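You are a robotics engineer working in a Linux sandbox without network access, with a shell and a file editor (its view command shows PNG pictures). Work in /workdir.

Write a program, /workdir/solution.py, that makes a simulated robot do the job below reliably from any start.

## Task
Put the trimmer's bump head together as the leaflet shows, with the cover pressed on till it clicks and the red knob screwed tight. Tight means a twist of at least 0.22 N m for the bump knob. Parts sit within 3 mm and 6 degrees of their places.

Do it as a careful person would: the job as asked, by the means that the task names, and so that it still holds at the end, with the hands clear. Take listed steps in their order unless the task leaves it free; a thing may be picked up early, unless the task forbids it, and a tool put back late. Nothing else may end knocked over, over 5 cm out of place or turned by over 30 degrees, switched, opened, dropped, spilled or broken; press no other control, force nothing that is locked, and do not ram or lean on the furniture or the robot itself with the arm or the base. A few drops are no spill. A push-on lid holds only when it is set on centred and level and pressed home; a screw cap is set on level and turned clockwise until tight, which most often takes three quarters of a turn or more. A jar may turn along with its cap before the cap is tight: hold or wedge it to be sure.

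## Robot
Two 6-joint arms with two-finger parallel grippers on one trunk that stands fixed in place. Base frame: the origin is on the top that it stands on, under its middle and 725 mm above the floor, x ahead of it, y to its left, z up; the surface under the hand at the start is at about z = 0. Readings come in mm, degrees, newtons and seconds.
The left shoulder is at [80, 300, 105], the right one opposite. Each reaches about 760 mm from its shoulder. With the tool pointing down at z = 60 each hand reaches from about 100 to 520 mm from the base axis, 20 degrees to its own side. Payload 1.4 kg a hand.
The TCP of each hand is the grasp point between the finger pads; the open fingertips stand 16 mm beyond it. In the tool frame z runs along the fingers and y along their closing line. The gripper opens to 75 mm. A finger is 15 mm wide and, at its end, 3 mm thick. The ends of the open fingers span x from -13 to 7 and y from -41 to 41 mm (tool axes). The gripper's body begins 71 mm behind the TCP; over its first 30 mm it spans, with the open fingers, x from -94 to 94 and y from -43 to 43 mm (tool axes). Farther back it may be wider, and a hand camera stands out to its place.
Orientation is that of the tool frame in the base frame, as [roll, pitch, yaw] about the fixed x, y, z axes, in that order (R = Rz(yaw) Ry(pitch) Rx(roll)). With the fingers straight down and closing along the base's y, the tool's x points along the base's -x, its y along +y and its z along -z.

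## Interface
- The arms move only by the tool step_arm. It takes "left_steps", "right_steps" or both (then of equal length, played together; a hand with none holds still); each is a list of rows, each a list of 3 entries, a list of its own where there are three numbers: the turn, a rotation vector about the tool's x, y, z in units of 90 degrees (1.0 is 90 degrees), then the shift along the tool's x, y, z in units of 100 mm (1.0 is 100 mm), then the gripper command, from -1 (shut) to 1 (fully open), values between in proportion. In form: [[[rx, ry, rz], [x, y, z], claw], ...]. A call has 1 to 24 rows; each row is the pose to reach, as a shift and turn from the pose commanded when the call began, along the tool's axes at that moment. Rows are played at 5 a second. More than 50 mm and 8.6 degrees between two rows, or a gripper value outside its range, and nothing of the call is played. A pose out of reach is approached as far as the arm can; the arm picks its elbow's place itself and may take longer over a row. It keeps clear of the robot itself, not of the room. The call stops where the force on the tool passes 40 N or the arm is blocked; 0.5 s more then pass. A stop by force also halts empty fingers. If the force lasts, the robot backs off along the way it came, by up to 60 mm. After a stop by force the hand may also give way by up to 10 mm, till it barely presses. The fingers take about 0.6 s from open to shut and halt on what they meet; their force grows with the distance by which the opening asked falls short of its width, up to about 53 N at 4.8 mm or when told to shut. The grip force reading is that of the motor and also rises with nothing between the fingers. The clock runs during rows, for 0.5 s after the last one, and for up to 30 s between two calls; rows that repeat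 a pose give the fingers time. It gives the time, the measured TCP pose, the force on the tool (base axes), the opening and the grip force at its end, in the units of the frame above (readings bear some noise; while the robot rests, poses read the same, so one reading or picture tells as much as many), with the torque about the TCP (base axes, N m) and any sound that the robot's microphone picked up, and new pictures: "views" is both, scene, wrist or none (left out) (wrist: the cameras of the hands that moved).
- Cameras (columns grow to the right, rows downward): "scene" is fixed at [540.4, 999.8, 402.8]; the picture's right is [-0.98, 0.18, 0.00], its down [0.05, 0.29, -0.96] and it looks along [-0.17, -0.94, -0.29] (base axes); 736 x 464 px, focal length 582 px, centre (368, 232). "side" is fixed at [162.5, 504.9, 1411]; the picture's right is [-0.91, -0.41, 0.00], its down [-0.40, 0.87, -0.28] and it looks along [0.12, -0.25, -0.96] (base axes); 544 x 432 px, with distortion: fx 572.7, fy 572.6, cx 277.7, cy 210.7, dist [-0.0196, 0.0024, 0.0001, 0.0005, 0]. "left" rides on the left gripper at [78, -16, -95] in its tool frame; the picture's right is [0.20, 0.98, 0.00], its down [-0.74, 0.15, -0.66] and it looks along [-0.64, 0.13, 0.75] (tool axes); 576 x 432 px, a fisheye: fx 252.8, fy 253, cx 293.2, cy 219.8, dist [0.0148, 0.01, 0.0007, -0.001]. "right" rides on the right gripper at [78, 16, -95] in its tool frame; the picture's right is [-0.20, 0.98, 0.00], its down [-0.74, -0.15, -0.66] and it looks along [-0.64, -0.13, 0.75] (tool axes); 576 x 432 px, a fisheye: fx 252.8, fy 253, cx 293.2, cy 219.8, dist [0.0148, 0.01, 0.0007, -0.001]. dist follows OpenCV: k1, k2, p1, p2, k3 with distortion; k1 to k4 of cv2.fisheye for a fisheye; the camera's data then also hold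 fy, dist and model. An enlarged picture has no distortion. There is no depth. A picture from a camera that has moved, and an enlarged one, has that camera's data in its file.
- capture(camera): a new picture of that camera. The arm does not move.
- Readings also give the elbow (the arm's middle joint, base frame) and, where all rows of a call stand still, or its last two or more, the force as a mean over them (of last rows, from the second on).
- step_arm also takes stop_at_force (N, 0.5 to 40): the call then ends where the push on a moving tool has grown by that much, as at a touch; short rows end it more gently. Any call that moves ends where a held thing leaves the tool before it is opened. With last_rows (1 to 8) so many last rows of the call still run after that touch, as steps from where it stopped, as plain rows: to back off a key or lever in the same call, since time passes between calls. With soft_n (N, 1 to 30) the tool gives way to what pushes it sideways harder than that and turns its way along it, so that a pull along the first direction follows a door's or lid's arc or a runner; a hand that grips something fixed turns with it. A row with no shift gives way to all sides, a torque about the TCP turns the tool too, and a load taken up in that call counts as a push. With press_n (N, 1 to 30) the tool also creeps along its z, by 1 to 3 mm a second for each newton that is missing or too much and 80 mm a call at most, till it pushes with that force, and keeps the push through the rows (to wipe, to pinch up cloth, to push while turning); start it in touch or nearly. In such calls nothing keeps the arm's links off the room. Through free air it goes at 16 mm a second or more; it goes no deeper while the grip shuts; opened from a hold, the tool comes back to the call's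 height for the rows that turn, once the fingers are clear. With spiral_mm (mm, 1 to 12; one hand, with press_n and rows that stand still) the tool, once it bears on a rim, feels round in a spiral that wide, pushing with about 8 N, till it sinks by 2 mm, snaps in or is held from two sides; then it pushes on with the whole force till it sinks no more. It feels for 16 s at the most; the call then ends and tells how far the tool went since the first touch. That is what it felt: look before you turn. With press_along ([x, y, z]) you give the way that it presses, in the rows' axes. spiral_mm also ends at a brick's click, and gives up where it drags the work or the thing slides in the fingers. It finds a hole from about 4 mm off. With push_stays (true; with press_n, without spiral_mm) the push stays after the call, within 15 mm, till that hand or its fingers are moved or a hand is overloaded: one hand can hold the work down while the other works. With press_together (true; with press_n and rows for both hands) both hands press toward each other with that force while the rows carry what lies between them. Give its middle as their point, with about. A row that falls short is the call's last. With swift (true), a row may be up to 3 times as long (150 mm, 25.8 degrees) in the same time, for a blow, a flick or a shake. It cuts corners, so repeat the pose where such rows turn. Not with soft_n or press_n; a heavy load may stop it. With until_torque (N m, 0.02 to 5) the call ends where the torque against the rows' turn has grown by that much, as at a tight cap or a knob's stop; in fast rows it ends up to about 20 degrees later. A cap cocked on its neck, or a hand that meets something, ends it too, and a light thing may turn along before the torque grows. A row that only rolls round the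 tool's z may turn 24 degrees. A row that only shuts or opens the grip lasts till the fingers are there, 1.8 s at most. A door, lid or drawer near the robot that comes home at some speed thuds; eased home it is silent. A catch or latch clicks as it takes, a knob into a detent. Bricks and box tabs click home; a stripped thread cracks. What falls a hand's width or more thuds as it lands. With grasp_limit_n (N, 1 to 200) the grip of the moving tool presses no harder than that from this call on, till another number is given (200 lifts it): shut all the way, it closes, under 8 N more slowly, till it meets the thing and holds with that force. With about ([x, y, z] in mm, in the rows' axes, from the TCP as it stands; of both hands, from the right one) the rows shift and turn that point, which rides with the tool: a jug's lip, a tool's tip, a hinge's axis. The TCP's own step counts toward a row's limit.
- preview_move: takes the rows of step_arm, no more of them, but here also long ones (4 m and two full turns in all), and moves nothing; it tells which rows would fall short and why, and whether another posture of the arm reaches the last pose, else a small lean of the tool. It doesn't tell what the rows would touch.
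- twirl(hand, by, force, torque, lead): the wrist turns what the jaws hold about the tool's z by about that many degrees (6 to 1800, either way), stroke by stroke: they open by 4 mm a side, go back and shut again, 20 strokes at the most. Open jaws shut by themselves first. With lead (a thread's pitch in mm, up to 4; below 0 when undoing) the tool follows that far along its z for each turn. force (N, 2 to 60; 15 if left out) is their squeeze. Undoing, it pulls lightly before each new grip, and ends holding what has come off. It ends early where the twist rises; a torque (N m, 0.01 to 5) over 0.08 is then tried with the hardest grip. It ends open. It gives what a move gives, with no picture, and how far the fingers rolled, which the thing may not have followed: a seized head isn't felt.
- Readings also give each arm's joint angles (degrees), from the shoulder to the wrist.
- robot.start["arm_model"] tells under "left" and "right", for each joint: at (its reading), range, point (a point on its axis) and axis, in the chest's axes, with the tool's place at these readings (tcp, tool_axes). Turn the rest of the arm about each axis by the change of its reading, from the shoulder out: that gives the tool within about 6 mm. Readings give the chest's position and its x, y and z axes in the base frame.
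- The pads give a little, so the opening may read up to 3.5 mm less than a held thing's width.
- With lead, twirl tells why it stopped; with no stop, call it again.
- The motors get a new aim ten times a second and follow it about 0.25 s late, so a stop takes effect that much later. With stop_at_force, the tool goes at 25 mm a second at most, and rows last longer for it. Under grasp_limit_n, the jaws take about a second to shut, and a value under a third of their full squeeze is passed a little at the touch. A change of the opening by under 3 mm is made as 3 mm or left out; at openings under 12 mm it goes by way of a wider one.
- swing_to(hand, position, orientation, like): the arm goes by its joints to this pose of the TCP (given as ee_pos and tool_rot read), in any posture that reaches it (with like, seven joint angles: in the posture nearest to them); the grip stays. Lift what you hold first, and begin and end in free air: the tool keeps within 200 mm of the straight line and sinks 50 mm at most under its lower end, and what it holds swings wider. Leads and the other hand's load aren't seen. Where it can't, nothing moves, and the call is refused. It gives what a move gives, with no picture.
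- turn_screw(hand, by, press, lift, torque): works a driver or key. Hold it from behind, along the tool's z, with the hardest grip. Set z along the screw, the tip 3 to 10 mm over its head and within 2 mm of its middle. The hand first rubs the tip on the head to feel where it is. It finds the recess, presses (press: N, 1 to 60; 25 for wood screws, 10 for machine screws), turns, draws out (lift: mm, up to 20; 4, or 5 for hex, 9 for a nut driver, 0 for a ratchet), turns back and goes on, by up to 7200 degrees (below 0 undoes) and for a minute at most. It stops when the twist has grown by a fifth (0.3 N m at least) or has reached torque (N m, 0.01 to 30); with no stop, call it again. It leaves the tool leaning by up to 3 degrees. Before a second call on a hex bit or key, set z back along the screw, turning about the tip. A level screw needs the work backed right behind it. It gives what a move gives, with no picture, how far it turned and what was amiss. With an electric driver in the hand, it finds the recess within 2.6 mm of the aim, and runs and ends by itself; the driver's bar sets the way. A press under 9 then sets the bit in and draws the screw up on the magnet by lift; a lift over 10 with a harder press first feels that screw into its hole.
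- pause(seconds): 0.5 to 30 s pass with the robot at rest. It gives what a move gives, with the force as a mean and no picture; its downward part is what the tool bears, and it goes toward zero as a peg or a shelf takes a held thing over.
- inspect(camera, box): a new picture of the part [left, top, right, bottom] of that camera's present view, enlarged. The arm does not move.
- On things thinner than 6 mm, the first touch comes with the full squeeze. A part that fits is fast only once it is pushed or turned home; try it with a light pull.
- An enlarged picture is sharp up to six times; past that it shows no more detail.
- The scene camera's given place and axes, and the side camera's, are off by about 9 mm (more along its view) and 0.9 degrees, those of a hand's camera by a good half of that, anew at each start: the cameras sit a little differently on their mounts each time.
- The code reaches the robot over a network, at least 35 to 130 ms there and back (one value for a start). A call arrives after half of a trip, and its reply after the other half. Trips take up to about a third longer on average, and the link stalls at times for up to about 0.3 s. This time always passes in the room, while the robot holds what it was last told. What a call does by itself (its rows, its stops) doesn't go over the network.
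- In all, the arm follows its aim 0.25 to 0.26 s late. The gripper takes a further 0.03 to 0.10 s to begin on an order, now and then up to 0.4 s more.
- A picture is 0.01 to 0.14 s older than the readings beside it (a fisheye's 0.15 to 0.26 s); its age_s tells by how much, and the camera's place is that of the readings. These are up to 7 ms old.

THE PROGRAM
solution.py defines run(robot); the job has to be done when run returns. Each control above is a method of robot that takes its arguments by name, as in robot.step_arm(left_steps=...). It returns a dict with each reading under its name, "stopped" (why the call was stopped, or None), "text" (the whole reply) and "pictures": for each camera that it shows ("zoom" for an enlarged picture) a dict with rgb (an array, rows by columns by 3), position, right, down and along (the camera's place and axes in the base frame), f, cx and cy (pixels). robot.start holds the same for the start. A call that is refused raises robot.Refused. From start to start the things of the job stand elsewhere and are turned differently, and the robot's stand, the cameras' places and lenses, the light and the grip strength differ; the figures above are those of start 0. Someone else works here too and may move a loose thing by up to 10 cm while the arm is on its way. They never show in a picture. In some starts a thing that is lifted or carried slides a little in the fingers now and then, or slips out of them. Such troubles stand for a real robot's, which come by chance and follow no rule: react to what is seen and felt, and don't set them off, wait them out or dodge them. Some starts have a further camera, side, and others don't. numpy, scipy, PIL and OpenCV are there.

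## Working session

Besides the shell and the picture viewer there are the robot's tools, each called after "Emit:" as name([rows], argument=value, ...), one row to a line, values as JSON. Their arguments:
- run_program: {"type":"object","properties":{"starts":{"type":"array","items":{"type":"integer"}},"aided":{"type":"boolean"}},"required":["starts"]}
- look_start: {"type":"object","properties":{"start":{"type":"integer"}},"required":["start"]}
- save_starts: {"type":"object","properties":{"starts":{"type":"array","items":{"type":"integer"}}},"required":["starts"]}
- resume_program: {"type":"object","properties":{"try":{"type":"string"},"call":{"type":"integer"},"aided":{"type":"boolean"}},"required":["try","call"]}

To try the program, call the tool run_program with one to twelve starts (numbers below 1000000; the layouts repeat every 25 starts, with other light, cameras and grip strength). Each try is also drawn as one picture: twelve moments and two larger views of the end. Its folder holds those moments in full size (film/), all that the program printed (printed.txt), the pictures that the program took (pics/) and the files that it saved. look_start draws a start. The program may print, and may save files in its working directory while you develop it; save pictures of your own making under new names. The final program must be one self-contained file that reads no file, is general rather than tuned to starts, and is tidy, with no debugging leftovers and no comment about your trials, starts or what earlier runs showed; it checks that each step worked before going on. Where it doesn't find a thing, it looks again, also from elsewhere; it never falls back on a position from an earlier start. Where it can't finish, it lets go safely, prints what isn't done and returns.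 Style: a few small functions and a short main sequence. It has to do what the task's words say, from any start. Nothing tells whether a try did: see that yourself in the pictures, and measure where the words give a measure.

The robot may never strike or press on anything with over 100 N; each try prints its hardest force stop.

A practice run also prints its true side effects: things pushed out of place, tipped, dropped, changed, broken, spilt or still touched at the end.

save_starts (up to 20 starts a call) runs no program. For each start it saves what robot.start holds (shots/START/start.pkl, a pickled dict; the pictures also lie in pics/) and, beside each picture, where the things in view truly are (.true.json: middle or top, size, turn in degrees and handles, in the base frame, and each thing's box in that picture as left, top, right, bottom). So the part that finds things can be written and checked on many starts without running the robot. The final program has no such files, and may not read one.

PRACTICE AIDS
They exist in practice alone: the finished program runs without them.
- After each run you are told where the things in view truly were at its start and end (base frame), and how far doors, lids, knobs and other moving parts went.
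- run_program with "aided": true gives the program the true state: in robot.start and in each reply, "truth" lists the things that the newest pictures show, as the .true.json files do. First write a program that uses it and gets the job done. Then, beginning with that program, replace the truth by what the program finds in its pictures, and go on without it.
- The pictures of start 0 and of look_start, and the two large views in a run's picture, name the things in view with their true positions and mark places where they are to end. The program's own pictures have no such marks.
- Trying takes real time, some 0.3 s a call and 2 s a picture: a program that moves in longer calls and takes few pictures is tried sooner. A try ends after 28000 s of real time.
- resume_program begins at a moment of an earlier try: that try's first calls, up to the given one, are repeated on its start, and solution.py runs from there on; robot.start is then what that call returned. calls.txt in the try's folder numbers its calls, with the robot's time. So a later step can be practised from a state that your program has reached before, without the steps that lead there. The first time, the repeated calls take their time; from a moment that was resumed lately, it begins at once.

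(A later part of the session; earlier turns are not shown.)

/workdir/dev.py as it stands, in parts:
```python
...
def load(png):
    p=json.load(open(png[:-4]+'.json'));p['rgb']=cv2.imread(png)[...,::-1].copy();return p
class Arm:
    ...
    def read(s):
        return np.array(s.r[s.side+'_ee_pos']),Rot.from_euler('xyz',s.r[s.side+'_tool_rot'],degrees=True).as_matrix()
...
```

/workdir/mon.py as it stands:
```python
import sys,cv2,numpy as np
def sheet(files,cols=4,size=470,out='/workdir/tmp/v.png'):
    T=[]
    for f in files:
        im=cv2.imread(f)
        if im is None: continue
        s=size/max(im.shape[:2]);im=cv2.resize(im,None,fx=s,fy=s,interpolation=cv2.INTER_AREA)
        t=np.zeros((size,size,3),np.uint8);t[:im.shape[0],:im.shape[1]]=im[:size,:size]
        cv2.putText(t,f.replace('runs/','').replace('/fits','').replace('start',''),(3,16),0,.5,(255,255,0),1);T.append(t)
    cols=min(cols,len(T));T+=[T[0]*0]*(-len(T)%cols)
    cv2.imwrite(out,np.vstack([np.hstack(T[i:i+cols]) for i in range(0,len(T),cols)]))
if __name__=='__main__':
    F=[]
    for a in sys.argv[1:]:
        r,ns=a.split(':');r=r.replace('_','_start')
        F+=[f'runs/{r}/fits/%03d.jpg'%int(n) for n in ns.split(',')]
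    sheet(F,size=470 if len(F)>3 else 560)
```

```bash
cd /workdir; cat solution.py; grep -n -B6 -A8 "FAILED" runs/051_start149/dbg.txt | cut -c1-150; head -8 runs/051_start149/dbg.txt | cut -c1-150; head -8 runs/052_start132/dbg.txt | cut -c1-150
```

```text
import sys; sys.path.insert(0,'/workdir')
import dbg
def run(robot):
    dbg.cont(robot,'050_start132/install4_187',6)
18-[5] try 0 [-0.8  0.4 -6.3] [0.  0.5 0.9] 0.1 lag [-1.2 -1.2  0.7]
19-[6] fit housing 0.52/0.52 [409.8 198.4  -0.6] moved [-1.6 -0.8 -0.6] [ 0.1 -0.2 -0. ] even 0.53
20-[6] seated eyelet 0.36 [0.2 0.1 0.5] [-0.6  0.1 -0.6] 36 36 36 36 20 20 27 27 27
21-[7] saved install1 90 real 140
22-[8] fit eyelet 0.05/0.96 [510.2 220.8   2.9] moved [ -1.  -35.    2.9] [ 0.  -0.  -1.4] even 0.05
23-[8] fit eyelet 0.04/0.98 [509.9 221.9   9. ] moved [ -1.3 -33.9   9. ] [ 0.  -0.  -1.1] even 0.04
24:[8] FAILED the eyelet isn't where it was
25-[8] saved clear 92 real 145
26-[9] fit eyelet 0.21/0.34 [314.5  28.5  -0.5] moved [-11.5  23.5  -0.5] [ -0.    0.  -89.1] even 0.27
27-[10] fit eyelet 0.43/1.00 [585.6 299.3   0.9] moved [10.6  3.3  0.9] [  0.1   0.1 -79.9] even 0.43
28-[11] fit eyelet 0.53/0.99 [585.9 288.9   1. ] moved [  0.3 -10.4   1. ] [ 0.1 -0.1 -0.2] even 0.53
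29-[11] move eyelet left 12 18.0 True [383.4 170.8  66. ]
30-[12] fit eyelet 0.57/1.00 [585.3 287.2   0.9] moved [-0.6 -1.7 -0.1] [ 0.1 -0.1  0. ] even 0.57
31-[13] fit eyelet 0.52/1.00 [585.3 287.1   1.3] moved [-0.1 -0.2  0.5] [ 0. -0. -0.] even 0.55
32-[14] fit eyelet 0.38/0.66 [588.  287.3  31.4] moved [ 0.4 -0.4 -0.6] [ 0.8 -0.5 -0.6] even 0.38
[0] saved install0 65 real 72
[1] fit eyelet 0.44/0.73 [454.7 136.4  -0. ] moved [-0.3  1.9 -0. ] [ 0.2 -0.1  0.6] even 0.48
[1] move eyelet left 12 6.0 True [439.4 227.6  66. ]
[1] saved hover 73 real 91
[2] fit eyelet 0.30/0.72 [438.9 229.   99.6] moved [ 0.3  0.3 -0. ] [-0.6 -0.1  1.4] even 0.30
[2] held across 0.5 deeper 0.0
[2] fit housing 0.47/0.54 [410.2 199.4  -0.8] moved [-1.1  0.2 -0.8] [-0.  -0.2  0.1] even 0.49
[3] fit eyelet 0.35/0.84 [438.4 228.   86.3] moved [-0.1  0.5  0.5] [ 0.1 -0.7  1.4] even 0.34
[0] saved install4 187 real 434
[1] fit cover 0.34/0.98 [ 109.7 -147.9    7.1] moved [-9.3 -0.7  7.1] [-0.7 -0.  -0. ] even 0.33
[1] move cover left 50 6.0 True [201.3 232.4  78. ]
[2] fit cover 0.28/0.96 [ 108.9 -147.6    7.9] moved [-0.8  0.3  0.8] [-0.8  0.  -0. ] even 0.29
[3] fit cover 0.26/0.94 [ 108.6 -147.7    7.7] moved [-0.3 -0.2 -0.2] [-0.5 -0.  -0. ] even 0.25
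[4] fit cover 0.29/0.91 [ 108.  -149.9   36.5] moved [-0.5 -0.5 -0.4] [-1.9 -0.1  0. ] even 0.29
[4] held across 0.6 deeper 0.3
[4] saved hover 198 real 463
```

```bash
cd /workdir && cp wrapper.py solution.py && cat solution.py
```

```text
import sys; sys.path.insert(0,'/workdir')
import dbg
def run(robot):
    dbg.main(robot)
```

Emit:
run_program(starts=[119,120,121,123,174,157,125,126,127,128,129,130])

```text
start 119: the program ran to its end; ended at 606 s after 360 calls; force stops 0; side effects: none; picture: runs/053_start119/film.png
truly, at the start (base frame, mm): line eyelet middle [537.0, 170.0, 8.0], turned 63.0 degrees; line eyelet middle [358.0, 358.0, 8.0], turned -7.0 degrees; coil spring middle [418.0, 265.0, 12.0], turned 1.0 degrees; line spool middle [158.0, 73.0, 24.0], turned -92.0 degrees; spool cover middle [230.0, -192.0, 11.0], turned 148.0 degrees; bump knob middle [506.0, 222.0, 13.0], turned -53.0 degrees; flower pot middle [346.0, -375.0, 37.0], turned -135.0 degrees; flower pot middle [233.0, -445.0, 60.0], turned -135.0 degrees; leaflet middle [653.0, 12.0, 133.0], turned -138.0 degrees
truly, at the end (base frame, mm): line eyelet middle [346.0, 134.0, 74.0], turned 45.0 degrees; line eyelet middle [403.0, 191.0, 74.0], turned 46.0 degrees; coil spring middle [376.0, 162.0, 62.0], turned -44.0 degrees; line spool middle [375.0, 163.0, 78.0], turned -45.0 degrees; spool cover middle [375.0, 163.0, 87.0], turned -167.0 degrees; bump knob middle [375.0, 163.0, 114.0], turned -60.0 degrees; flower pot middle [233.0, -445.0, 60.0], turned -135.0 degrees; flower pot middle [346.0, -375.0, 37.0], turned -135.0 degrees
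The bump head is assembled.
real 1054

start 120: the program ran to its end; ended at 738 s after 451 calls; force stops 0; side effects: none; picture: runs/053_start120/film.png
truly, at the start (base frame, mm): line eyelet middle [467.0, 312.0, 8.0], turned 23.0 degrees; line eyelet middle [322.0, 40.0, 8.0], turned 110.0 degrees; coil spring middle [459.0, 212.0, 12.0], turned -34.0 degrees; line spool middle [308.0, 403.0, 24.0], turned -18.0 degrees; spool cover middle [389.0, -158.0, 11.0], turned -17.0 degrees; bump knob middle [241.0, 2.0, 13.0], turned -142.0 degrees; flower pot middle [346.0, -375.0, 37.0], turned -135.0 degrees; flower pot middle [233.0, -445.0, 60.0], turned -135.0 degrees; leaflet middle [633.0, 50.0, 133.0], turned -121.0 degrees
truly, at the end (base frame, mm): line eyelet middle [347.0, 134.0, 74.0], turned 45.0 degrees; line eyelet middle [403.0, 191.0, 74.0], turned -134.0 degrees; coil spring middle [375.0, 163.0, 62.0], turned -135.0 degrees; line spool middle [375.0, 163.0, 78.0], turned -45.0 degrees; spool cover middle [375.0, 163.0, 87.0], turned 14.0 degrees; bump knob middle [375.0, 163.0, 114.0], turned -105.0 degrees; flower pot middle [233.0, -445.0, 60.0], turned -135.0 degrees; flower pot middle [346.0, -375.0, 37.0], turned -135.0 degrees
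Trying again: the spool has slipped out.
Trying again: the spool has slipped out.
The bump head is assembled.
real 1260

start 121: the program ran to its end; ended at 775 s after 425 calls; force stops 0; side effects: none; picture: runs/053_start121/film.png
truly, at the start (base frame, mm): line eyelet middle [494.0, 142.0, 8.0], turned 107.0 degrees; line eyelet middle [476.0, 259.0, 8.0], turned 35.0 degrees; coil spring middle [316.0, 142.0, 12.0], turned 55.0 degrees; line spool middle [275.0, 266.0, 24.0], turned 28.0 degrees; spool cover middle [254.0, -214.0, 11.0], turned 92.0 degrees; bump knob middle [239.0, 106.0, 13.0], turned -119.0 degrees; flower pot middle [346.0, -445.0, 37.0], turned -135.0 degrees; flower pot middle [233.0, -516.0, 60.0], turned -135.0 degrees; leaflet middle [683.0, -27.0, 133.0], turned -143.0 degrees
truly, at the end (base frame, mm): line eyelet middle [403.0, 120.0, 74.0], turned -138.0 degrees; line eyelet middle [346.0, 64.0, 74.0], turned 45.0 degrees; coil spring middle [374.0, 92.0, 62.0], turned 51.0 degrees; line spool middle [375.0, 92.0, 78.0], turned -44.0 degrees; spool cover middle [375.0, 92.0, 87.0], turned 137.0 degrees; bump knob middle [375.0, 92.0, 114.0], turned -98.0 degrees; flower pot middle [233.0, -516.0, 60.0], turned -135.0 degrees; flower pot middle [346.0, -445.0, 37.0], turned -135.0 degrees
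Trying again: the spool has slipped out.
The bump head is assembled.
real 1301

start 123: the program ran to its end; ended at 699 s after 416 calls; force stops 0; side effects: none; picture: runs/053_start123/film.png
truly, at the start (base frame, mm): line eyelet middle [171.0, -22.0, 8.0], turned 100.0 degrees; line eyelet middle [358.0, -84.0, 8.0], turned -2.0 degrees; coil spring middle [442.0, 135.0, 12.0], turned -117.0 degrees; line spool middle [238.0, 66.0, 24.0], turned -46.0 degrees; spool cover middle [489.0, -250.0, 11.0], turned -13.0 degrees; bump knob middle [259.0, -154.0, 13.0], turned 148.0 degrees; leaflet middle [604.0, 181.0, 133.0], turned -82.0 degrees; flower pot middle [710.0, -320.0, 37.0], turned -90.0 degrees; flower pot middle [680.0, -450.0, 60.0], turned -90.0 degrees; twine ball middle [680.0, 580.0, 34.0], turned -90.0 degrees
truly, at the end (base frame, mm): line eyelet middle [350.0, 120.0, 74.0], turned 91.0 degrees; line eyelet middle [350.0, 40.0, 74.0], turned -90.0 degrees; coil spring middle [351.0, 80.0, 62.0], turned -101.0 degrees; line spool middle [350.0, 80.0, 78.0], turned -1.0 degrees; spool cover middle [350.0, 80.0, 87.0], turned 32.0 degrees; bump knob middle [350.0, 80.0, 114.0], turned -175.0 degrees
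The bump head is assembled.
real 1141

start 174: the program ran to its end; ended at 589 s after 343 calls; force stops 0; side effects: none; picture: runs/053_start174/film.png
truly, at the start (base frame, mm): line eyelet middle [454.0, 136.0, 8.0], turned -124.0 degrees; line eyelet middle [511.0, 252.0, 8.0], turned 104.0 degrees; coil spring middle [549.0, 96.0, 12.0], turned 158.0 degrees; line spool middle [332.0, 295.0, 24.0], turned -20.0 degrees; spool cover middle [311.0, 7.0, 11.0], turned -133.0 degrees; bump knob middle [207.0, 202.0, 13.0], turned -51.0 degrees; flower pot middle [382.0, -339.0, 37.0], turned -135.0 degrees; flower pot middle [269.0, -410.0, 60.0], turned -135.0 degrees; leaflet middle [608.0, -33.0, 133.0], turned -137.0 degrees
truly, at the end (base frame, mm): line eyelet middle [438.0, 226.0, 74.0], turned -134.0 degrees; line eyelet middle [382.0, 170.0, 74.0], turned -135.0 degrees; coil spring middle [411.0, 198.0, 62.0], turned 143.0 degrees; line spool middle [410.0, 198.0, 78.0], turned -44.0 degrees; spool cover middle [410.0, 198.0, 87.0], turned -104.0 degrees; bump knob middle [410.0, 198.0, 114.0], turned -27.0 degrees; flower pot middle [269.0, -410.0, 60.0], turned -135.0 degrees; flower pot middle [382.0, -339.0, 37.0], turned -135.0 degrees
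The bump head is assembled.
real 1027

start 157: the program ran to its end; ended at 656 s after 352 calls; force stops 0; side effects: none; picture: runs/053_start157/film.png
truly, at the start (base frame, mm): line eyelet middle [277.0, 372.0, 8.0], turned 137.0 degrees; line eyelet middle [148.0, 115.0, 8.0], turned 138.0 degrees; coil spring middle [289.0, 219.0, 12.0], turned 59.0 degrees; line spool middle [9.0, 144.0, 24.0], turned -173.0 degrees; spool cover middle [115.0, -146.0, 11.0], turned -150.0 degrees; bump knob middle [166.0, 14.0, 13.0], turned -147.0 degrees; leaflet middle [487.0, 302.0, 133.0], turned -78.0 degrees; flower pot middle [530.0, -300.0, 60.0], turned -90.0 degrees; flower pot middle [560.0, -170.0, 37.0], turned -90.0 degrees
truly, at the end (base frame, mm): line eyelet middle [200.0, 190.0, 74.0], turned 88.0 degrees; line eyelet middle [200.0, 270.0, 74.0], turned -93.0 degrees; coil spring middle [201.0, 230.0, 62.0], turned 60.0 degrees; line spool middle [200.0, 230.0, 78.0], turned 4.0 degrees; spool cover middle [200.0, 230.0, 87.0], turned -105.0 degrees; bump knob middle [200.0, 230.0, 114.0], turned -93.0 degrees; leaflet middle [487.0, 302.0, 133.0], turned -78.0 degrees; flower pot middle [530.0, -300.0, 60.0], turned -90.0 degrees
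Trying again: the spool has slipped out.
The bump head is assembled.
real 1116

start 125: the program ran to its end; ended at 821 s after 476 calls; force stops 1, the hardest at 40 N; side effects: none; picture: runs/053_start125/film.png
truly, at the start (base frame, mm): line eyelet middle [529.0, 420.0, 8.0], turned -40.0 degrees; line eyelet middle [438.0, 375.0, 8.0], turned -25.0 degrees; coil spring middle [562.0, 150.0, 12.0], turned 115.0 degrees; line spool middle [160.0, 114.0, 24.0], turned -54.0 degrees; spool cover middle [128.0, -91.0, 11.0], turned -47.0 degrees; bump knob middle [282.0, 44.0, 13.0], turned 31.0 degrees; flower pot middle [346.0, -375.0, 37.0], turned -135.0 degrees; flower pot middle [233.0, -445.0, 60.0], turned -135.0 degrees; leaflet middle [687.0, 37.0, 133.0], turned -137.0 degrees
truly, at the end (base frame, mm): line eyelet middle [347.0, 134.0, 74.0], turned -134.0 degrees; line eyelet middle [403.0, 191.0, 74.0], turned 45.0 degrees; coil spring middle [376.0, 163.0, 62.0], turned 84.0 degrees; line spool middle [374.0, 163.0, 78.0], turned -45.0 degrees; spool cover middle [375.0, 163.0, 87.0], turned 43.0 degrees; bump knob middle [375.0, 163.0, 114.0], turned 53.0 degrees; flower pot middle [233.0, -445.0, 60.0], turned -135.0 degrees; flower pot middle [346.0, -375.0, 37.0], turned -135.0 degrees
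Trying again: the spring isn't where it was.
Trying again: the cover doesn't click.
The bump head is assembled.
real 1388

start 126: the program ran to its end; ended at 619 s after 352 calls; force stops 0; side effects: none; picture: runs/053_start126/film.png
truly, at the start (base frame, mm): line eyelet middle [302.0, 116.0, 8.0], turned 129.0 degrees; line eyelet middle [523.0, 211.0, 8.0], turned -84.0 degrees; coil spring middle [266.0, 83.0, 12.0], turned -90.0 degrees; line spool middle [459.0, 382.0, 24.0], turned -76.0 degrees; spool cover middle [356.0, -48.0, 11.0], turned -111.0 degrees; bump knob middle [523.0, 80.0, 13.0], turned -6.0 degrees; flower pot middle [382.0, -410.0, 37.0], turned -135.0 degrees; flower pot middle [269.0, -481.0, 60.0], turned -135.0 degrees; leaflet middle [691.0, -21.0, 133.0], turned -141.0 degrees
truly, at the end (base frame, mm): line eyelet middle [382.0, 99.0, 74.0], turned -135.0 degrees; line eyelet middle [438.0, 156.0, 74.0], turned 45.0 degrees; coil spring middle [411.0, 128.0, 62.0], turned -74.0 degrees; line spool middle [411.0, 128.0, 78.0], turned -135.0 degrees; spool cover middle [410.0, 127.0, 87.0], turned -95.0 degrees; bump knob middle [410.0, 127.0, 114.0], turned 45.0 degrees; flower pot middle [269.0, -481.0, 60.0], turned -135.0 degrees; flower pot middle [382.0, -410.0, 37.0], turned -135.0 degrees
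The bump head is assembled.
real 1035

start 127: the program ran to its end; ended at 650 s after 401 calls; force stops 0; side effects: none; picture: runs/053_start127/film.png
truly, at the start (base frame, mm): line eyelet middle [224.0, 460.0, 8.0], turned -35.0 degrees; line eyelet middle [385.0, 306.0, 8.0], turned -25.0 degrees; coil spring middle [173.0, 494.0, 12.0], turned -39.0 degrees; line spool middle [180.0, 172.0, 24.0], turned 49.0 degrees; spool cover middle [267.0, 51.0, 11.0], turned -85.0 degrees; bump knob middle [197.0, 387.0, 13.0], turned 73.0 degrees; flower pot middle [580.0, -250.0, 60.0], turned -90.0 degrees; flower pot middle [610.0, -120.0, 37.0], turned -90.0 degrees; twine ball middle [580.0, 780.0, 34.0], turned -90.0 degrees
truly, at the end (base frame, mm): line eyelet middle [250.0, 320.0, 74.0], turned -90.0 degrees; line eyelet middle [250.0, 240.0, 74.0], turned 90.0 degrees; coil spring middle [251.0, 280.0, 62.0], turned -131.0 degrees; line spool middle [250.0, 280.0, 78.0], turned 90.0 degrees; spool cover middle [250.0, 280.0, 87.0], turned -10.0 degrees; bump knob middle [250.0, 280.0, 114.0], turned 5.0 degrees; leaflet middle [541.0, 256.0, 133.0], turned -89.0 degrees; flower pot middle [580.0, -250.0, 60.0], turned -90.0 degrees
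Trying again: the spring isn't where it was.
The bump head is assembled.
real 1124

start 128: the program ran to its end; ended at 661 s after 396 calls; force stops 0; side effects: none; picture: runs/053_start128/film.png
truly, at the start (base frame, mm): line eyelet middle [365.0, 331.0, 8.0], turned -159.0 degrees; line eyelet middle [470.0, 57.0, 8.0], turned 125.0 degrees; coil spring middle [327.0, 164.0, 12.0], turned 154.0 degrees; line spool middle [506.0, 161.0, 24.0], turned 148.0 degrees; spool cover middle [188.0, -42.0, 11.0], turned -34.0 degrees; bump knob middle [425.0, -5.0, 13.0], turned 172.0 degrees; flower pot middle [346.0, -445.0, 37.0], turned -135.0 degrees; flower pot middle [233.0, -516.0, 60.0], turned -135.0 degrees; leaflet middle [581.0, -104.0, 133.0], turned -130.0 degrees
truly, at the end (base frame, mm): line eyelet middle [403.0, 120.0, 74.0], turned -133.0 degrees; line eyelet middle [347.0, 64.0, 74.0], turned 45.0 degrees; coil spring middle [376.0, 91.0, 62.0], turned 159.0 degrees; line spool middle [375.0, 92.0, 78.0], turned 135.0 degrees; spool cover middle [375.0, 92.0, 87.0], turned 12.0 degrees; bump knob middle [375.0, 92.0, 114.0], turned -105.0 degrees; flower pot middle [233.0, -516.0, 60.0], turned -135.0 degrees; flower pot middle [346.0, -445.0, 37.0], turned -135.0 degrees
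Trying again: the spring isn't where it was.
Trying again: the spool has slipped out.
The bump head is assembled.
real 1166

start 129: the program ran to its end; ended at 661 s after 375 calls; force stops 0; side effects: none; picture: runs/053_start129/film.png
truly, at the start (base frame, mm): line eyelet middle [209.0, 181.0, 8.0], turned 78.0 degrees; line eyelet middle [363.0, -116.0, 8.0], turned 130.0 degrees; coil spring middle [395.0, 144.0, 12.0], turned -50.0 degrees; line spool middle [412.0, -34.0, 24.0], turned -21.0 degrees; spool cover middle [256.0, -146.0, 11.0], turned -16.0 degrees; bump knob middle [142.0, 84.0, 13.0], turned 108.0 degrees; flower pot middle [311.0, -481.0, 37.0], turned -135.0 degrees; flower pot middle [198.0, -552.0, 60.0], turned -135.0 degrees; leaflet middle [593.0, -131.0, 133.0], turned -138.0 degrees
truly, at the end (base frame, mm): line eyelet middle [367.0, 85.0, 74.0], turned -136.0 degrees; line eyelet middle [312.0, 28.0, 74.0], turned -135.0 degrees; coil spring middle [340.0, 56.0, 62.0], turned -112.0 degrees; line spool middle [340.0, 57.0, 78.0], turned -45.0 degrees; spool cover middle [339.0, 57.0, 87.0], turned 104.0 degrees; bump knob middle [339.0, 57.0, 114.0], turned 144.0 degrees; flower pot middle [198.0, -552.0, 60.0], turned -135.0 degrees; flower pot middle [311.0, -481.0, 37.0], turned -135.0 degrees
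Trying again: the housing isn't seen.
The bump head is assembled.
real 1093

start 130: the program ran to its end; ended at 619 s after 363 calls; force stops 0; side effects: none; picture: runs/053_start130/film.png
truly, at the start (base frame, mm): line eyelet middle [329.0, 248.0, 8.0], turned 97.0 degrees; line eyelet middle [541.0, 297.0, 8.0], turned 77.0 degrees; coil spring middle [430.0, 39.0, 12.0], turned -135.0 degrees; line spool middle [249.0, 78.0, 24.0], turned -45.0 degrees; spool cover middle [236.0, -88.0, 11.0], turned 50.0 degrees; bump knob middle [431.0, -43.0, 13.0], turned -86.0 degrees; flower pot middle [382.0, -410.0, 37.0], turned -135.0 degrees; flower pot middle [269.0, -481.0, 60.0], turned -135.0 degrees; leaflet middle [549.0, -149.0, 133.0], turned -136.0 degrees
truly, at the end (base frame, mm): line eyelet middle [382.0, 99.0, 74.0], turned -135.0 degrees; line eyelet middle [438.0, 156.0, 74.0], turned 45.0 degrees; coil spring middle [411.0, 127.0, 62.0], turned -120.0 degrees; line spool middle [410.0, 127.0, 78.0], turned -45.0 degrees; spool cover middle [410.0, 127.0, 87.0], turned 80.0 degrees; bump knob middle [410.0, 127.0, 114.0], turned -63.0 degrees; flower pot middle [269.0, -481.0, 60.0], turned -135.0 degrees; flower pot middle [382.0, -410.0, 37.0], turned -135.0 degrees
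Trying again: the spool isn't where it was.
The bump head is assembled.
real 1032
```

```bash
cd /workdir; for s in 120 121 157 128; do echo == $s; grep -B5 -A3 "slipped" runs/053_start$s/dbg.txt | grep -v "saved clear\|held" | cut -c1-125; done; echo == 125;  grep -B34 "doesn't click" runs/053_start125/dbg.txt | grep "slide\|press" | cut -c1-120; echo == 129; grep -B5 -A8 "isn't seen" runs/053_start129/dbg.txt | cut -c1-150
```

```text
== 120
[107] saved install3 215 real 622
[108] fit spool 0.46/1.00 [306.3 407.4   0.6] moved [0.2 3.7 0.6] [0.3 0.4 0.3] even 0.43
[108] move spool left 29 12.0 True [375.7 165.8  54.3]
[109] fit spool 0.41/1.00 [306.2 407.2   0.5] moved [-0.  -0.1 -0.1] [0.2 0.3 0.1] even 0.38
[110] fit spool 0.42/0.95 [307.  407.   -0.3] moved [ 0.8 -0.3 -0.8] [ 0.3  0.1 -0.5] even 0.42
[110] FAILED the spool has slipped out
[111] fit spool 0.52/1.00 [305.2 406.6   1.4] moved [-2.8 -0.4  1.4] [ 0.8  0.7 -6.6] even 0.49
[112] fit spool 0.43/1.00 [306.4 402.5   0.7] moved [ 1.2 -4.1  0.7] [ 0.3  0.4 -0.6] even 0.41
[112] move spool left 29 12.0 True [375.7 165.8  54.3]
[113] fit spool 0.40/1.00 [306.4 401.7  -0.1] moved [ 0.  -0.8 -0.8] [0.2 0.4 0.2] even 0.36
[114] fit spool 0.40/0.96 [306.8 403.1  -0.3] moved [ 0.3  1.4 -0.2] [ 0.2  0.4 -0.2] even 0.40
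[114] FAILED the spool has slipped out
[115] fit spool 0.50/1.00 [303.7 404.2   1.5] moved [-1.3  0.2  1.5] [ 0.6  0.6 -7. ] even 0.48
[116] fit spool 0.44/1.00 [305.2 399.9   0.3] moved [ 1.5 -4.3  0.3] [ 0.2  0.4 -0. ] even 0.40
== 121
[77] fit spool 0.41/1.00 [273.2 265.5  -1. ] moved [ 0.  -0.6 -0.1] [0.1 0.5 0.3] even 0.36
[78] fit spool 0.35/0.97 [274.3 264.7  -1.6] moved [ 1.1 -0.8 -0.5] [ 0.2  0.3 -0.3] even 0.30
[79] fit spool 0.36/0.97 [272.9 266.   19.3] moved [ 1.   0.6 -0.6] [ 0.7 -0.5 -0.1] even 0.37
[79] saved hover 189 real 638
[79] FAILED the spool has slipped out
[80] fit spool 0.35/1.00 [285.1 261.1  -0.3] moved [-1.9 -1.9 -0.3] [-0.1  0.5 25.5] even 0.35
[81] fit spool 0.40/1.00 [285.3 261.3  -0.8] moved [ 0.1  0.1 -0.8] [ 0.1  0.6 -0.1] even 0.37
== 157
[62] fit spool 0.42/1.00 [  6.7 139.5   4.4] moved [-0.5  0.2  0. ] [-0.9  0.1  0.4] even 0.40
[63] fit spool 0.39/0.96 [  6.2 139.5   4.6] moved [-0.5  0.   0.2] [-0.8  0.1  0.1] even 0.37
[64] fit spool 0.39/0.89 [  5.9 139.5  27.6] moved [-0.2 -0.5  0.3] [-1.   0.   0.2] even 0.35
[64] saved hover 166 real 544
[64] FAILED the spool has slipped out
[65] fit spool 0.36/1.00 [  0.1 120.4   4.2] moved [ 4.1 -1.6  4.2] [-0.6 -0.1 17.3] even 0.36
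[66] fit spool 0.34/1.00 [ -4.6 119.5   4.4] moved [-4.8 -0.9  4.4] [-0.5 -0.  -1.9] even 0.34
== 128
[90] fit spool 0.44/0.99 [505.5 162.   -0.7] moved [-0.3 -1.4 -0.2] [0.3 0.1 0.1] even 0.44
[91] fit spool 0.44/0.96 [505.3 161.6  -1.2] moved [-0.2 -0.4 -0.5] [0.3 0.1 0.1] even 0.44
[92] fit spool 0.40/0.96 [506.  161.6  24.1] moved [0.3 0.1 0.4] [ 0.7  0.4 -0.2] even 0.40
[92] saved hover 210 real 623
[92] FAILED the spool has slipped out
[93] fit spool 0.36/1.00 [507.  171.    0.8] moved [-2.   1.   0.8] [  0.6   0.3 -31. ] even 0.34
[94] fit spool 0.48/1.00 [505.8 167.7  -0.6] moved [-1.3 -3.3 -0.6] [ 0.5  0.2 -0.9] even 0.46
== 125
[123] slide [ -0.1  -0.6 124.2] [-0.4 -0.1 -0. ] lag [-0.8  0.3  1.3] False
[124] slide [ -0.8  -0.2 110.9] [ 0.1 -0.2  0. ] lag [-0.5  0.5  1.7] False
[125] slide [-0.9  0.9 97.7] [ 0.2 -0.4  0. ] lag [0.2 0.2 1.8] False
[126] slide [-0.5 -0.4 86.1] [ 0.1  0.1 -0. ] lag [-0.4  0.2  0.5] False
[127] slide [-0.2  0.3 78.4] [ 0.3  0.5 -0. ] lag [-0.   0.1 -4.8] True
[127] press [ -0.1  -0.3 -10.5] [4.7, -1.7, 9.3] None
[127] press [  0.4   0.  -15.9] [1.9, -1.4, 8.1] None
[127] press [  0.4  -0.1 -21.6] [4.2, -2.3, 13.1] None
[127] press [  0.5  -0.  -27.5] [3.7, -1.8, 15.2] None
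[127] press [  0.5  -0.2 -33.3] [3.6, -2.2, 18.0] None
[127] press [  0.6  -0.5 -38.9] [3.6, -1.3, 20.2] None
[127] press [  0.7  -0.5 -44.7] [1.5, -1.4, 23.7] None
[127] press [  1.6  -0.6 -49.8] [0.1, -0.6, 24.9] None
[127] press [  2.2  -0.8 -54.9] [0.8, -0.3, 29.3] None
[127] press [  2.1  -1.3 -58.2] [2.1, -1.1, 29.8] None
[127] press [  2.2  -1.1 -63.9] [1.7, -1.3, 34.7] None
[127] press [0. 0. 0.] [-1.2, 0.6, 2.8] None
== 129
[41] fit housing 0.54/0.58 [339.1  55.3  -1.3] moved [-2.6 -1.8 -1.3] [ 0.4 -0.2 -0.4] even 0.59
[41] try 0 [ 1.  -1.1 -0.1] [-0.9 -0.3 -0.1] 0.3 lag [-0.5  0.1 -5.5]
[42] fit eyelet 0.48/0.70 [366.9  82.9  74.5] moved [ 0.1 -0.2  0. ] [-0.4 -0.4  0.3] even 0.46
[42] held across 0.1 deeper -0.1
[42] fit housing 0.15/0.90 [336.8  50.8   3.2] moved [-4.9 -6.3  3.2] [-0.1 -0.1  0.6] even 0.14
[42] FAILED the housing isn't seen
[42] saved clear 91 real 274
[43] fit eyelet 0.45/1.00 [428.7 120.6   0.6] moved [-0.8  0.7  0.6] [ 0.  -0.   0.4] even 0.45
[43] move eyelet left 18 6.0 True [369.9  85.3  66. ]
[44] fit eyelet 0.56/1.00 [428.9 120.7   0.1] moved [ 0.1  0.1 -0.5] [ 0.  -0.1  0.1] even 0.55
[45] fit eyelet 0.62/1.00 [428.3 120.5   0.2] moved [-0.6 -0.1  0.1] [ 0.  -0.1 -0.1] even 0.67
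[46] fit eyelet 0.54/0.75 [428.1 121.5  18.4] moved [ 1.  -0.7 -1.3] [ 0.   0.2 -0.4] even 0.53
[46] held across 0.4 deeper 1.8
[46] saved hover 113 real 324
```

```bash
cd /workdir && grep -A70 "doesn't click" runs/053_start125/dbg.txt | grep "slide\|press\|move cover" | cut -c1-120 | tail -11; grep "move cover" runs/053_start125/dbg.txt; grep -A3 "saved clear" runs/053_start120/dbg.txt | grep saved; sed -n 218,232p runs/053_start120/calls.txt | tr '\n' ';'; ls runs/053_start120/pics | grep -v json | tail -n +1 | awk -F_ '$1>=220 && $1<=232' | tr '\n' ' '; python3 - <<'E'
import glob,pickle
for f in sorted(glob.glob('runs/05[03]_*/hover*.pkl')):
    st=pickle.load(open(f,'rb'))
    for a in st['arms']:
        if a['load']==3: print(f[5:],st['parts'][3][3],st['parts'][3][2][:3,3].round(1),end=' | ')
E
```

```text
[135] slide [ -0.7   0.1 113.8] [-0.1  0.1 -0. ] lag [-2.1 -0.6 10.2] False
[136] slide [ -0.7  -0.3 100.2] [-0.   0.1 -0. ] lag [-2.  -0.5 10.9] False
[137] slide [-1.3  0.6 86.8] [-0.3 -0.1  0. ] lag [-0.9 -0.2 11.2] False
[138] slide [-1.   0.4 78.9] [-0.2  0.6 -0. ] lag [-0.6 -0.1  6.3] False
[139] slide [-0.8  0.3 78.7] [-0.   0.9 -0. ] lag [-0.1 -0.2 -1.2] False
[140] slide [-0.7  0.4 78.4] [ 0.3  1.3 -0. ] lag [ 0.6 -0.5 -8.6] True
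[140] press [  0.5  -0.7 -14.4] [3.9, -1.4, 13.4] None
[140] press [  0.3  -0.5 -19.5] [2.2, -1.1, 15.6] None
[140] press [  0.6  -1.1 -24.4] [1.2, -1.2, 16.7] snap
[148] slide [ -0.3   0.9 124.5] [-0.1 -0.  -0. ] lag [-1.6  0.5 11.4] False
[149] slide [  0.8  -0.3 112.5] [0.4 0.8 0. ] lag [-2.4  1.  10. ] False
[117] move cover left 50 6.0 True [375.9 163.1  78. ]
[128] move cover left 50 6.0 True [375.9 163.1  78. ]
[110] saved clear 227 real 642
[114] saved clear 244 real 669
[156] saved clear 449 real 1256
218 307.2 s step_arm;219 307.3 s inspect;220 309.1 s step_arm;221 309.1 s inspect;222 310.6 s step_arm;223 311.9 s step_arm;224 313.8 s step_arm;225 313.9 s capture;226 314.0 s capture;227 314.1 s capture;228 315.5 s step_arm;229 318.5 s step_arm;230 321.1 s step_arm;231 321.2 s capture;232 322.3 s inspect;220_zoom.png 222_zoom.png 224_zoom.png 227_zoom.png 229_zoom.png 231_zoom.png 050_start108/hover_181.pkl 28.7 [ 7.8 -0.  46.2] | 050_start109/hover_167.pkl 28.4 [ 6.5  0.  48. ] | 050_start110/hover_178.pkl 28.8 [ 6.6 -0.2 46.1] | 050_start112/hover_174.pkl 28.7 [ 4.4  0.3 46.1] | 050_start113/hover_162.pkl 28.6 [ 8.1 -0.1 46.6] | 050_start114/hover_231.pkl 29.2 [ 3.4  0.7 46.4] | 050_start115/hover_169.pkl 29.1 [ 7.3 -0.5 45.6] | 050_start117/hover_159.pkl 28.6 [ 4.8 -0.2 46.7] | 050_start118/hover_186.pkl 28.8 [10.4 -0.1 45.5] | 050_start131/hover_149.pkl 28.9 [ 7.4 -0.3 45.6] | 050_start132/hover_161.pkl 28.9 [ 5.6  0.  47.4] | 053_start119/hover_188.pkl 28.6 [ 5.  -0.4 47.1] | 053_start120/hover_259.pkl 28.8 [ 8.1  0.4 45.9] | 053_start121/hover_189.pkl 28.7 [10.2 -0.  46.3] | 053_start121/hover_206.pkl 28.7 [12.3  0.2 46.9] | 053_start123/hover_239.pkl 28.9 [ 8.8 -0.5 46. ] | 053_start125/hover_246.pkl 29.2 [ 8.8 -0.2 47.4] | 053_start126/hover_169.pkl 28.8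 [ 6.8  0.4 45.9] | 053_start127/hover_233.pkl 29.1 [ 4.1 -0.7 47.2] | 053_start128/hover_210.pkl 29.2 [ 8.   0.2 47.7] | 053_start128/hover_227.pkl 29.2 [ 7.4  0.6 47.1] | 053_start129/hover_205.pkl 28.9 [11.8 -0.1 46.5] | 053_start130/hover_182.pkl 28.8 [11.2 -0.6 45.4] | 053_start157/hover_166.pkl 29.3 [ 5.   0.6 46.7] | 053_start157/hover_184.pkl 29.3 [ 5.7  0.1 46.2] | 053_start174/hover_173.pkl 28.9 [ 7.1  0.4 45.8] | 
```

```bash
cd /workdir && ls runs/053_start120/pics | grep -v "json\|zoom" | tr '\n' ' '; python3 - <<'E'
import mon
mon.sheet(['runs/053_start120/fits/%03d.jpg'%i for i in (110,114,119)]+['runs/053_start129/fits/%03d.jpg'%i for i in (42,)]+['runs/053_start125/fits/%03d.jpg'%i for i in (127,140)]+['runs/053_start129/fits/%03d.jpg'%i for i in (41,)],size=450)
E
grep -A8 "^\[116\]" runs/053_start120/dbg.txt | cut -c1-130 | tail -9
```

```text
000_left.png 000_right.png 000_scene.png 000_side.png 014_left.png 018_left.png 021_left.png 033_right.png 037_right.png 040_right.png 054_left.png 072_left.png 093_left.png 105_left.png 122_left.png 258_scene.png 259_left.png 260_right.png 264_left.png 276_scene.png 277_left.png 278_right.png 282_left.png [116] move spool left 29 12.0 True [375.7 165.8  54.3]
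[117] fit spool 0.44/1.00 [304.6 399.9   0.4] moved [-0.5 -0.   0.1] [0.2 0.4 0.1] even 0.40
[118] fit spool 0.43/0.96 [304.6 400.9   0.1] moved [-0.   1.  -0.3] [0.1 0.4 0.2] even 0.40
[119] fit spool 0.38/0.88 [304.2 400.6  20.3] moved [ 0.9  0.8 -1.2] [ 0.3  1.2 -0. ] even 0.40
[119] held across 0.3 deeper 2.0
[119] saved hover 259 real 697
[120] fit spool 0.39/0.88 [375.8 165.8 131. ] moved [-0.1 -0.5 -1.3] [-0.1  0.5  0.6] even 0.39
[120] held across 0.9 deeper 1.1
[120] fit housing 0.58/0.36 [374.4 164.5  -0.6] moved [-1.3 -1.3 -0.6] [-0.1 -0.1 -0.2] even 0.58
```

View /workdir/tmp/v.png

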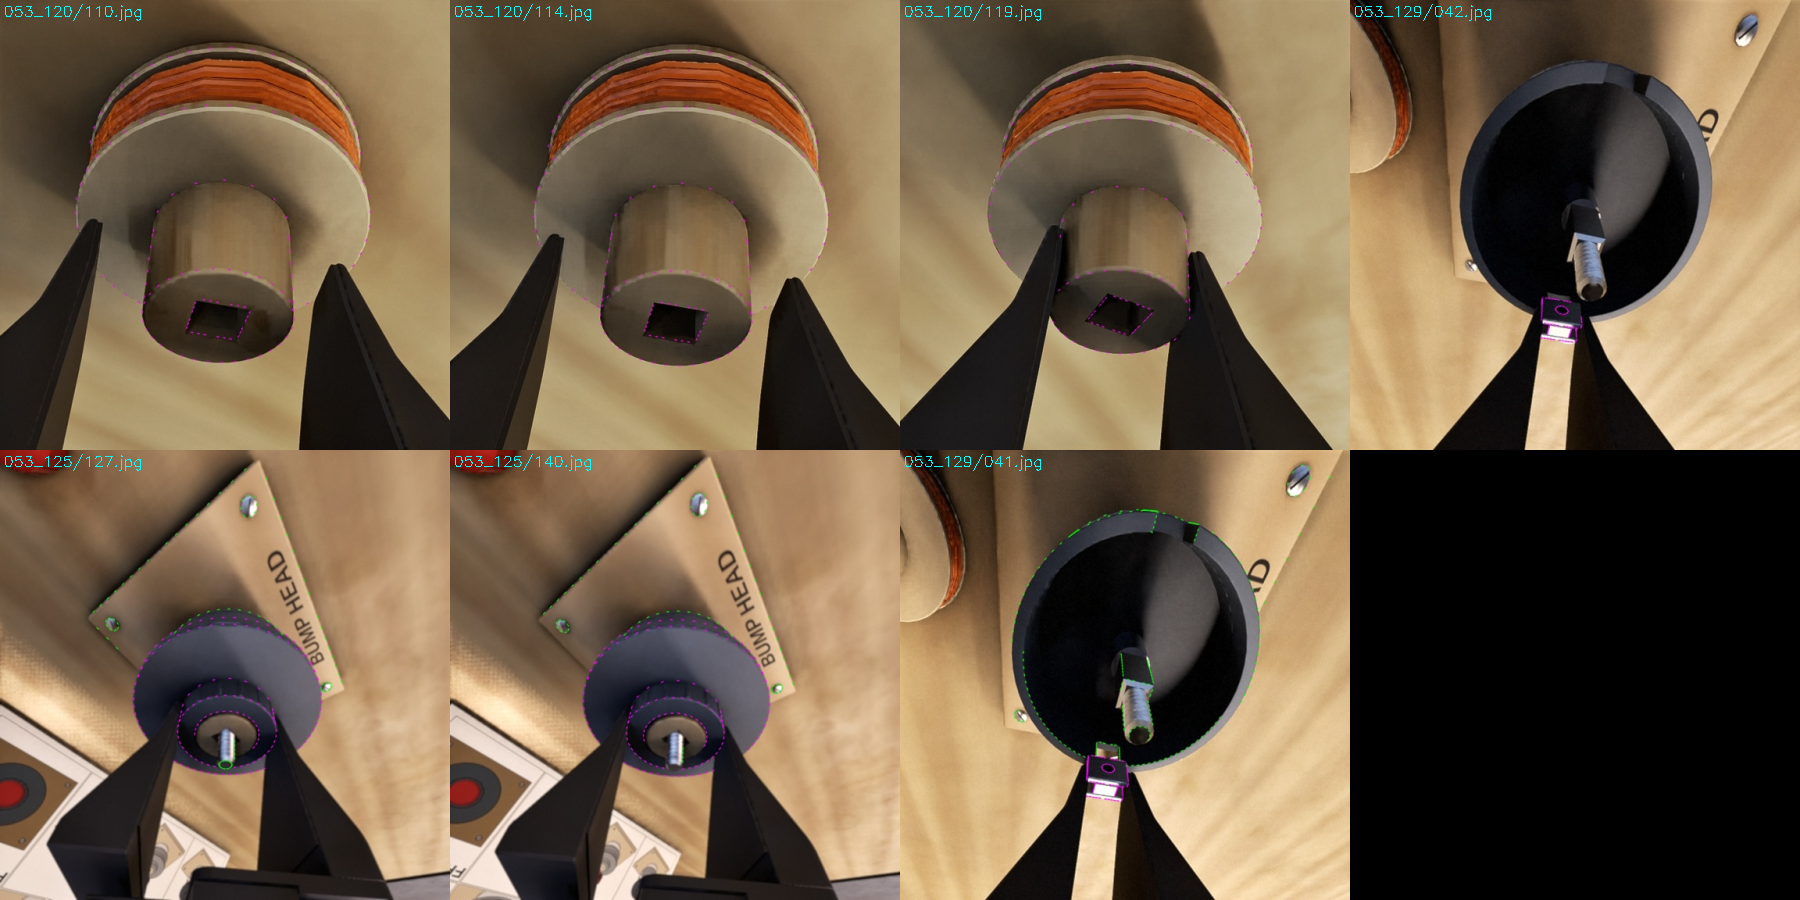

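```bash
cd /workdir && grep -ho "('heard', '[^']*')" runs/0{43,48,49,50,53}_*/dbg.txt | sort | uniq -c; python3 - <<'E'
import glob,re,numpy as np
R=[]
for f in sorted(glob.glob('runs/0*_start*/dbg.txt')):
    if int(f[5:8])<48: continue
    L=open(f).read().split('\n');on=False
    for i,l in enumerate(L):
        on|='saved install' in l
        m=re.match(r'\[(\d+)\] fit (housing|closed) ([\d.]+)/([\d.]+) \[(.*?)\] moved \[(.*?)\]',l)
        if m and on: R.append((float(m[3]),m[2],m[4],m[6],f[5:-8],m[1],L[i+1][:40]))
R.sort();print(len(R),np.percentile([r[0] for r in R],[1,5,25,50]))
for r in R[:14]: print(r)
H=[]
for f in sorted(glob.glob('runs/0*_start*/dbg.txt')):
    if int(f[5:8])<48: continue
    L=open(f).read().split('\n')
    for i,l in enumerate(L):
        if '] held across' in l:
            m=re.match(r'\[(\d+)\] fit (\w+) ([\d.]+)/([\d.]+)',L[i-1]);H.append((float(m[3]),m[2],float(l.split()[3]),f[5:-8],m[1]))
H.sort();print(len(H),H[:10]);print(sorted(H,key=lambda h:-h[2])[:12])
S=[]
for f in sorted(glob.glob('runs/0*_start*/dbg.txt')):
    if int(f[5:8])<48: continue
    for l in open(f):
        m=re.match(r'\[(\d+)\] seated (\w+) ([\d.]+) \[(.*?)\] \[(.*?)\]',l)
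        if m and float(m[3])>.17: S.append((m[2],float(m[3]),float(m[4].split()[2]),np.hypot(*map(float,m[5].split()[:2]))))
for k in ('eyelet','spring','spool','cover','knob'):
    v=np.array([s[1:] for s in S if s[0]==k]);print(k,len(v),'score',np.sort(v[:,0])[:5],'z',np.sort(v[:,1])[[0,1,len(v)//2,-3,-2,-1]],'tilt',v[:,2].max().round(1))
E
```

```text
     55 ('heard', 'snap')
2379 [0.29 0.35 0.43 0.49]
(0.09, 'housing', '0.88', ' 0.3 12.   0.5', '048_start36', '187', "[187] FAILED the housing isn't seen")
(0.14, 'housing', '0.74', '-0.7  8.7 -1.4', '048_start36', '201', "[201] FAILED the housing isn't seen")
(0.14, 'housing', '0.87', '-4.3 11.2  0.4', '048_start36', '171', "[171] FAILED the housing isn't seen")
(0.15, 'housing', '0.90', '-4.9 -6.3  3.2', '053_start129', '42', "[42] FAILED the housing isn't seen")
(0.17, 'housing', '0.67', '-2.  13.6 -0.8', '048_start36', '214', '[214] slide [-6.9 -3.4 47.4] [ 0.3  0.6 ')
(0.18, 'housing', '0.66', '-2.3 15.7 -0.8', '048_start36', '215', '[215] slide [-3.7 -3.3 50. ] [1.  0.4 0.')
(0.18, 'housing', '0.72', '-2.3 14.1 -0.1', '048_start36', '213', '[213] slide [-10.1  -4.7  57.7] [0.2 0.5')
(0.27, 'closed', '0.61', '-0.4 -0.8 -0.2', '048_start48', '166', '[166] seated knob 0.43 [0.  0.1 0.1] [-0')
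(0.27, 'closed', '0.71', '-1.   1.6  0. ', '053_start125', '148', '[148] slide [ -0.3   0.9 124.5] [-0.1 -0')
(0.28, 'closed', '0.69', '-1.8  1.  -0.7', '050_start109', '94', '[95] fit knob 0.40/0.80 [304.3  94.1 122')
(0.28, 'closed', '0.70', '-0.8  0.1 -1.6', '048_start42', '97', '[97] slide [ -1.    0.1 122.4] [-0.3 -0.')
(0.28, 'closed', '0.71', '-0.8  1.  -1.6', '048_start42', '96', '[97] fit knob 0.39/0.80 [375.9 162.7 119')
(0.29, 'closed', '0.62', '-1.3  0.1 -1. ', '048_start42', '100', '[100] seated knob 0.38 [ 0.1 -0.3  0.9] ')
(0.29, 'closed', '0.63', '-1.4  1.2  0.2', '053_start125', '150', '[150] slide [  1.3  -0.9 108.3] [0.6 2.2')
2376 [(0.19, 'spring', 0.5, '049_start100', '127'), (0.21, 'spring', 1.3, '048_start37', '101'), (0.22, 'eyelet', 0.4, '048_start36', '116'), (0.22, 'spool', 0.1, '053_start125', '109'), (0.22, 'spool', 0.5, '053_start125', '108'), (0.22, 'spring', 0.7, '050_start132', '56'), (0.22, 'spring', 0.7, '053_start125', '100'), (0.23, 'spring', 0.5, '053_start125', '101'), (0.23, 'spring', 0.8, '049_start100', '128'), (0.23, 'spring', 2.1, '049_start103', '97')]
[(0.25, 'knob', 5.3, '048_start36', '259'), (0.3, 'knob', 5.3, '048_start36', '282'), (0.32, 'eyelet', 5.3, '048_start36', '146'), (0.43, 'knob', 5.3, '048_start36', '275'), (0.44, 'knob', 5.0, '048_start36', '268'), (0.49, 'spring', 5.0, '048_start36', '191'), (0.47, 'spring', 4.9, '048_start36', '179'), (0.36, 'spool', 4.8, '048_start36', '222'), (0.4, 'eyelet', 4.8, '048_start36', '112'), (0.44, 'knob', 4.6, '048_start36', '249'), (0.34, 'spring', 4.5, '048_start36', '205'), (0.39, 'spring', 4.5, '048_start36', '164')]
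eyelet 94 score [0.31 0.36 0.37 0.38 0.38] z [-1.3 -0.9  0.2  1.2  1.3  1.3] tilt 1.2
spring 47 score [0.26 0.27 0.27 0.27 0.27] z [-0.9 -0.3  2.4  4.2  4.7  5.3] tilt 1.9
spool 47 score [0.33 0.39 0.39 0.39 0.4 ] z [-0.4 -0.1  0.5  1.5  1.9  2. ] tilt 1.1
cover 47 score [0.32 0.33 0.34 0.34 0.34] z [0.  0.1 0.7 1.1 1.3 1.7] tilt 1.2
knob 51 score [0.31 0.32 0.32 0.32 0.34] z [-0.2 -0.1  1.   5.8  6.1  6.4] tilt 0.7
```

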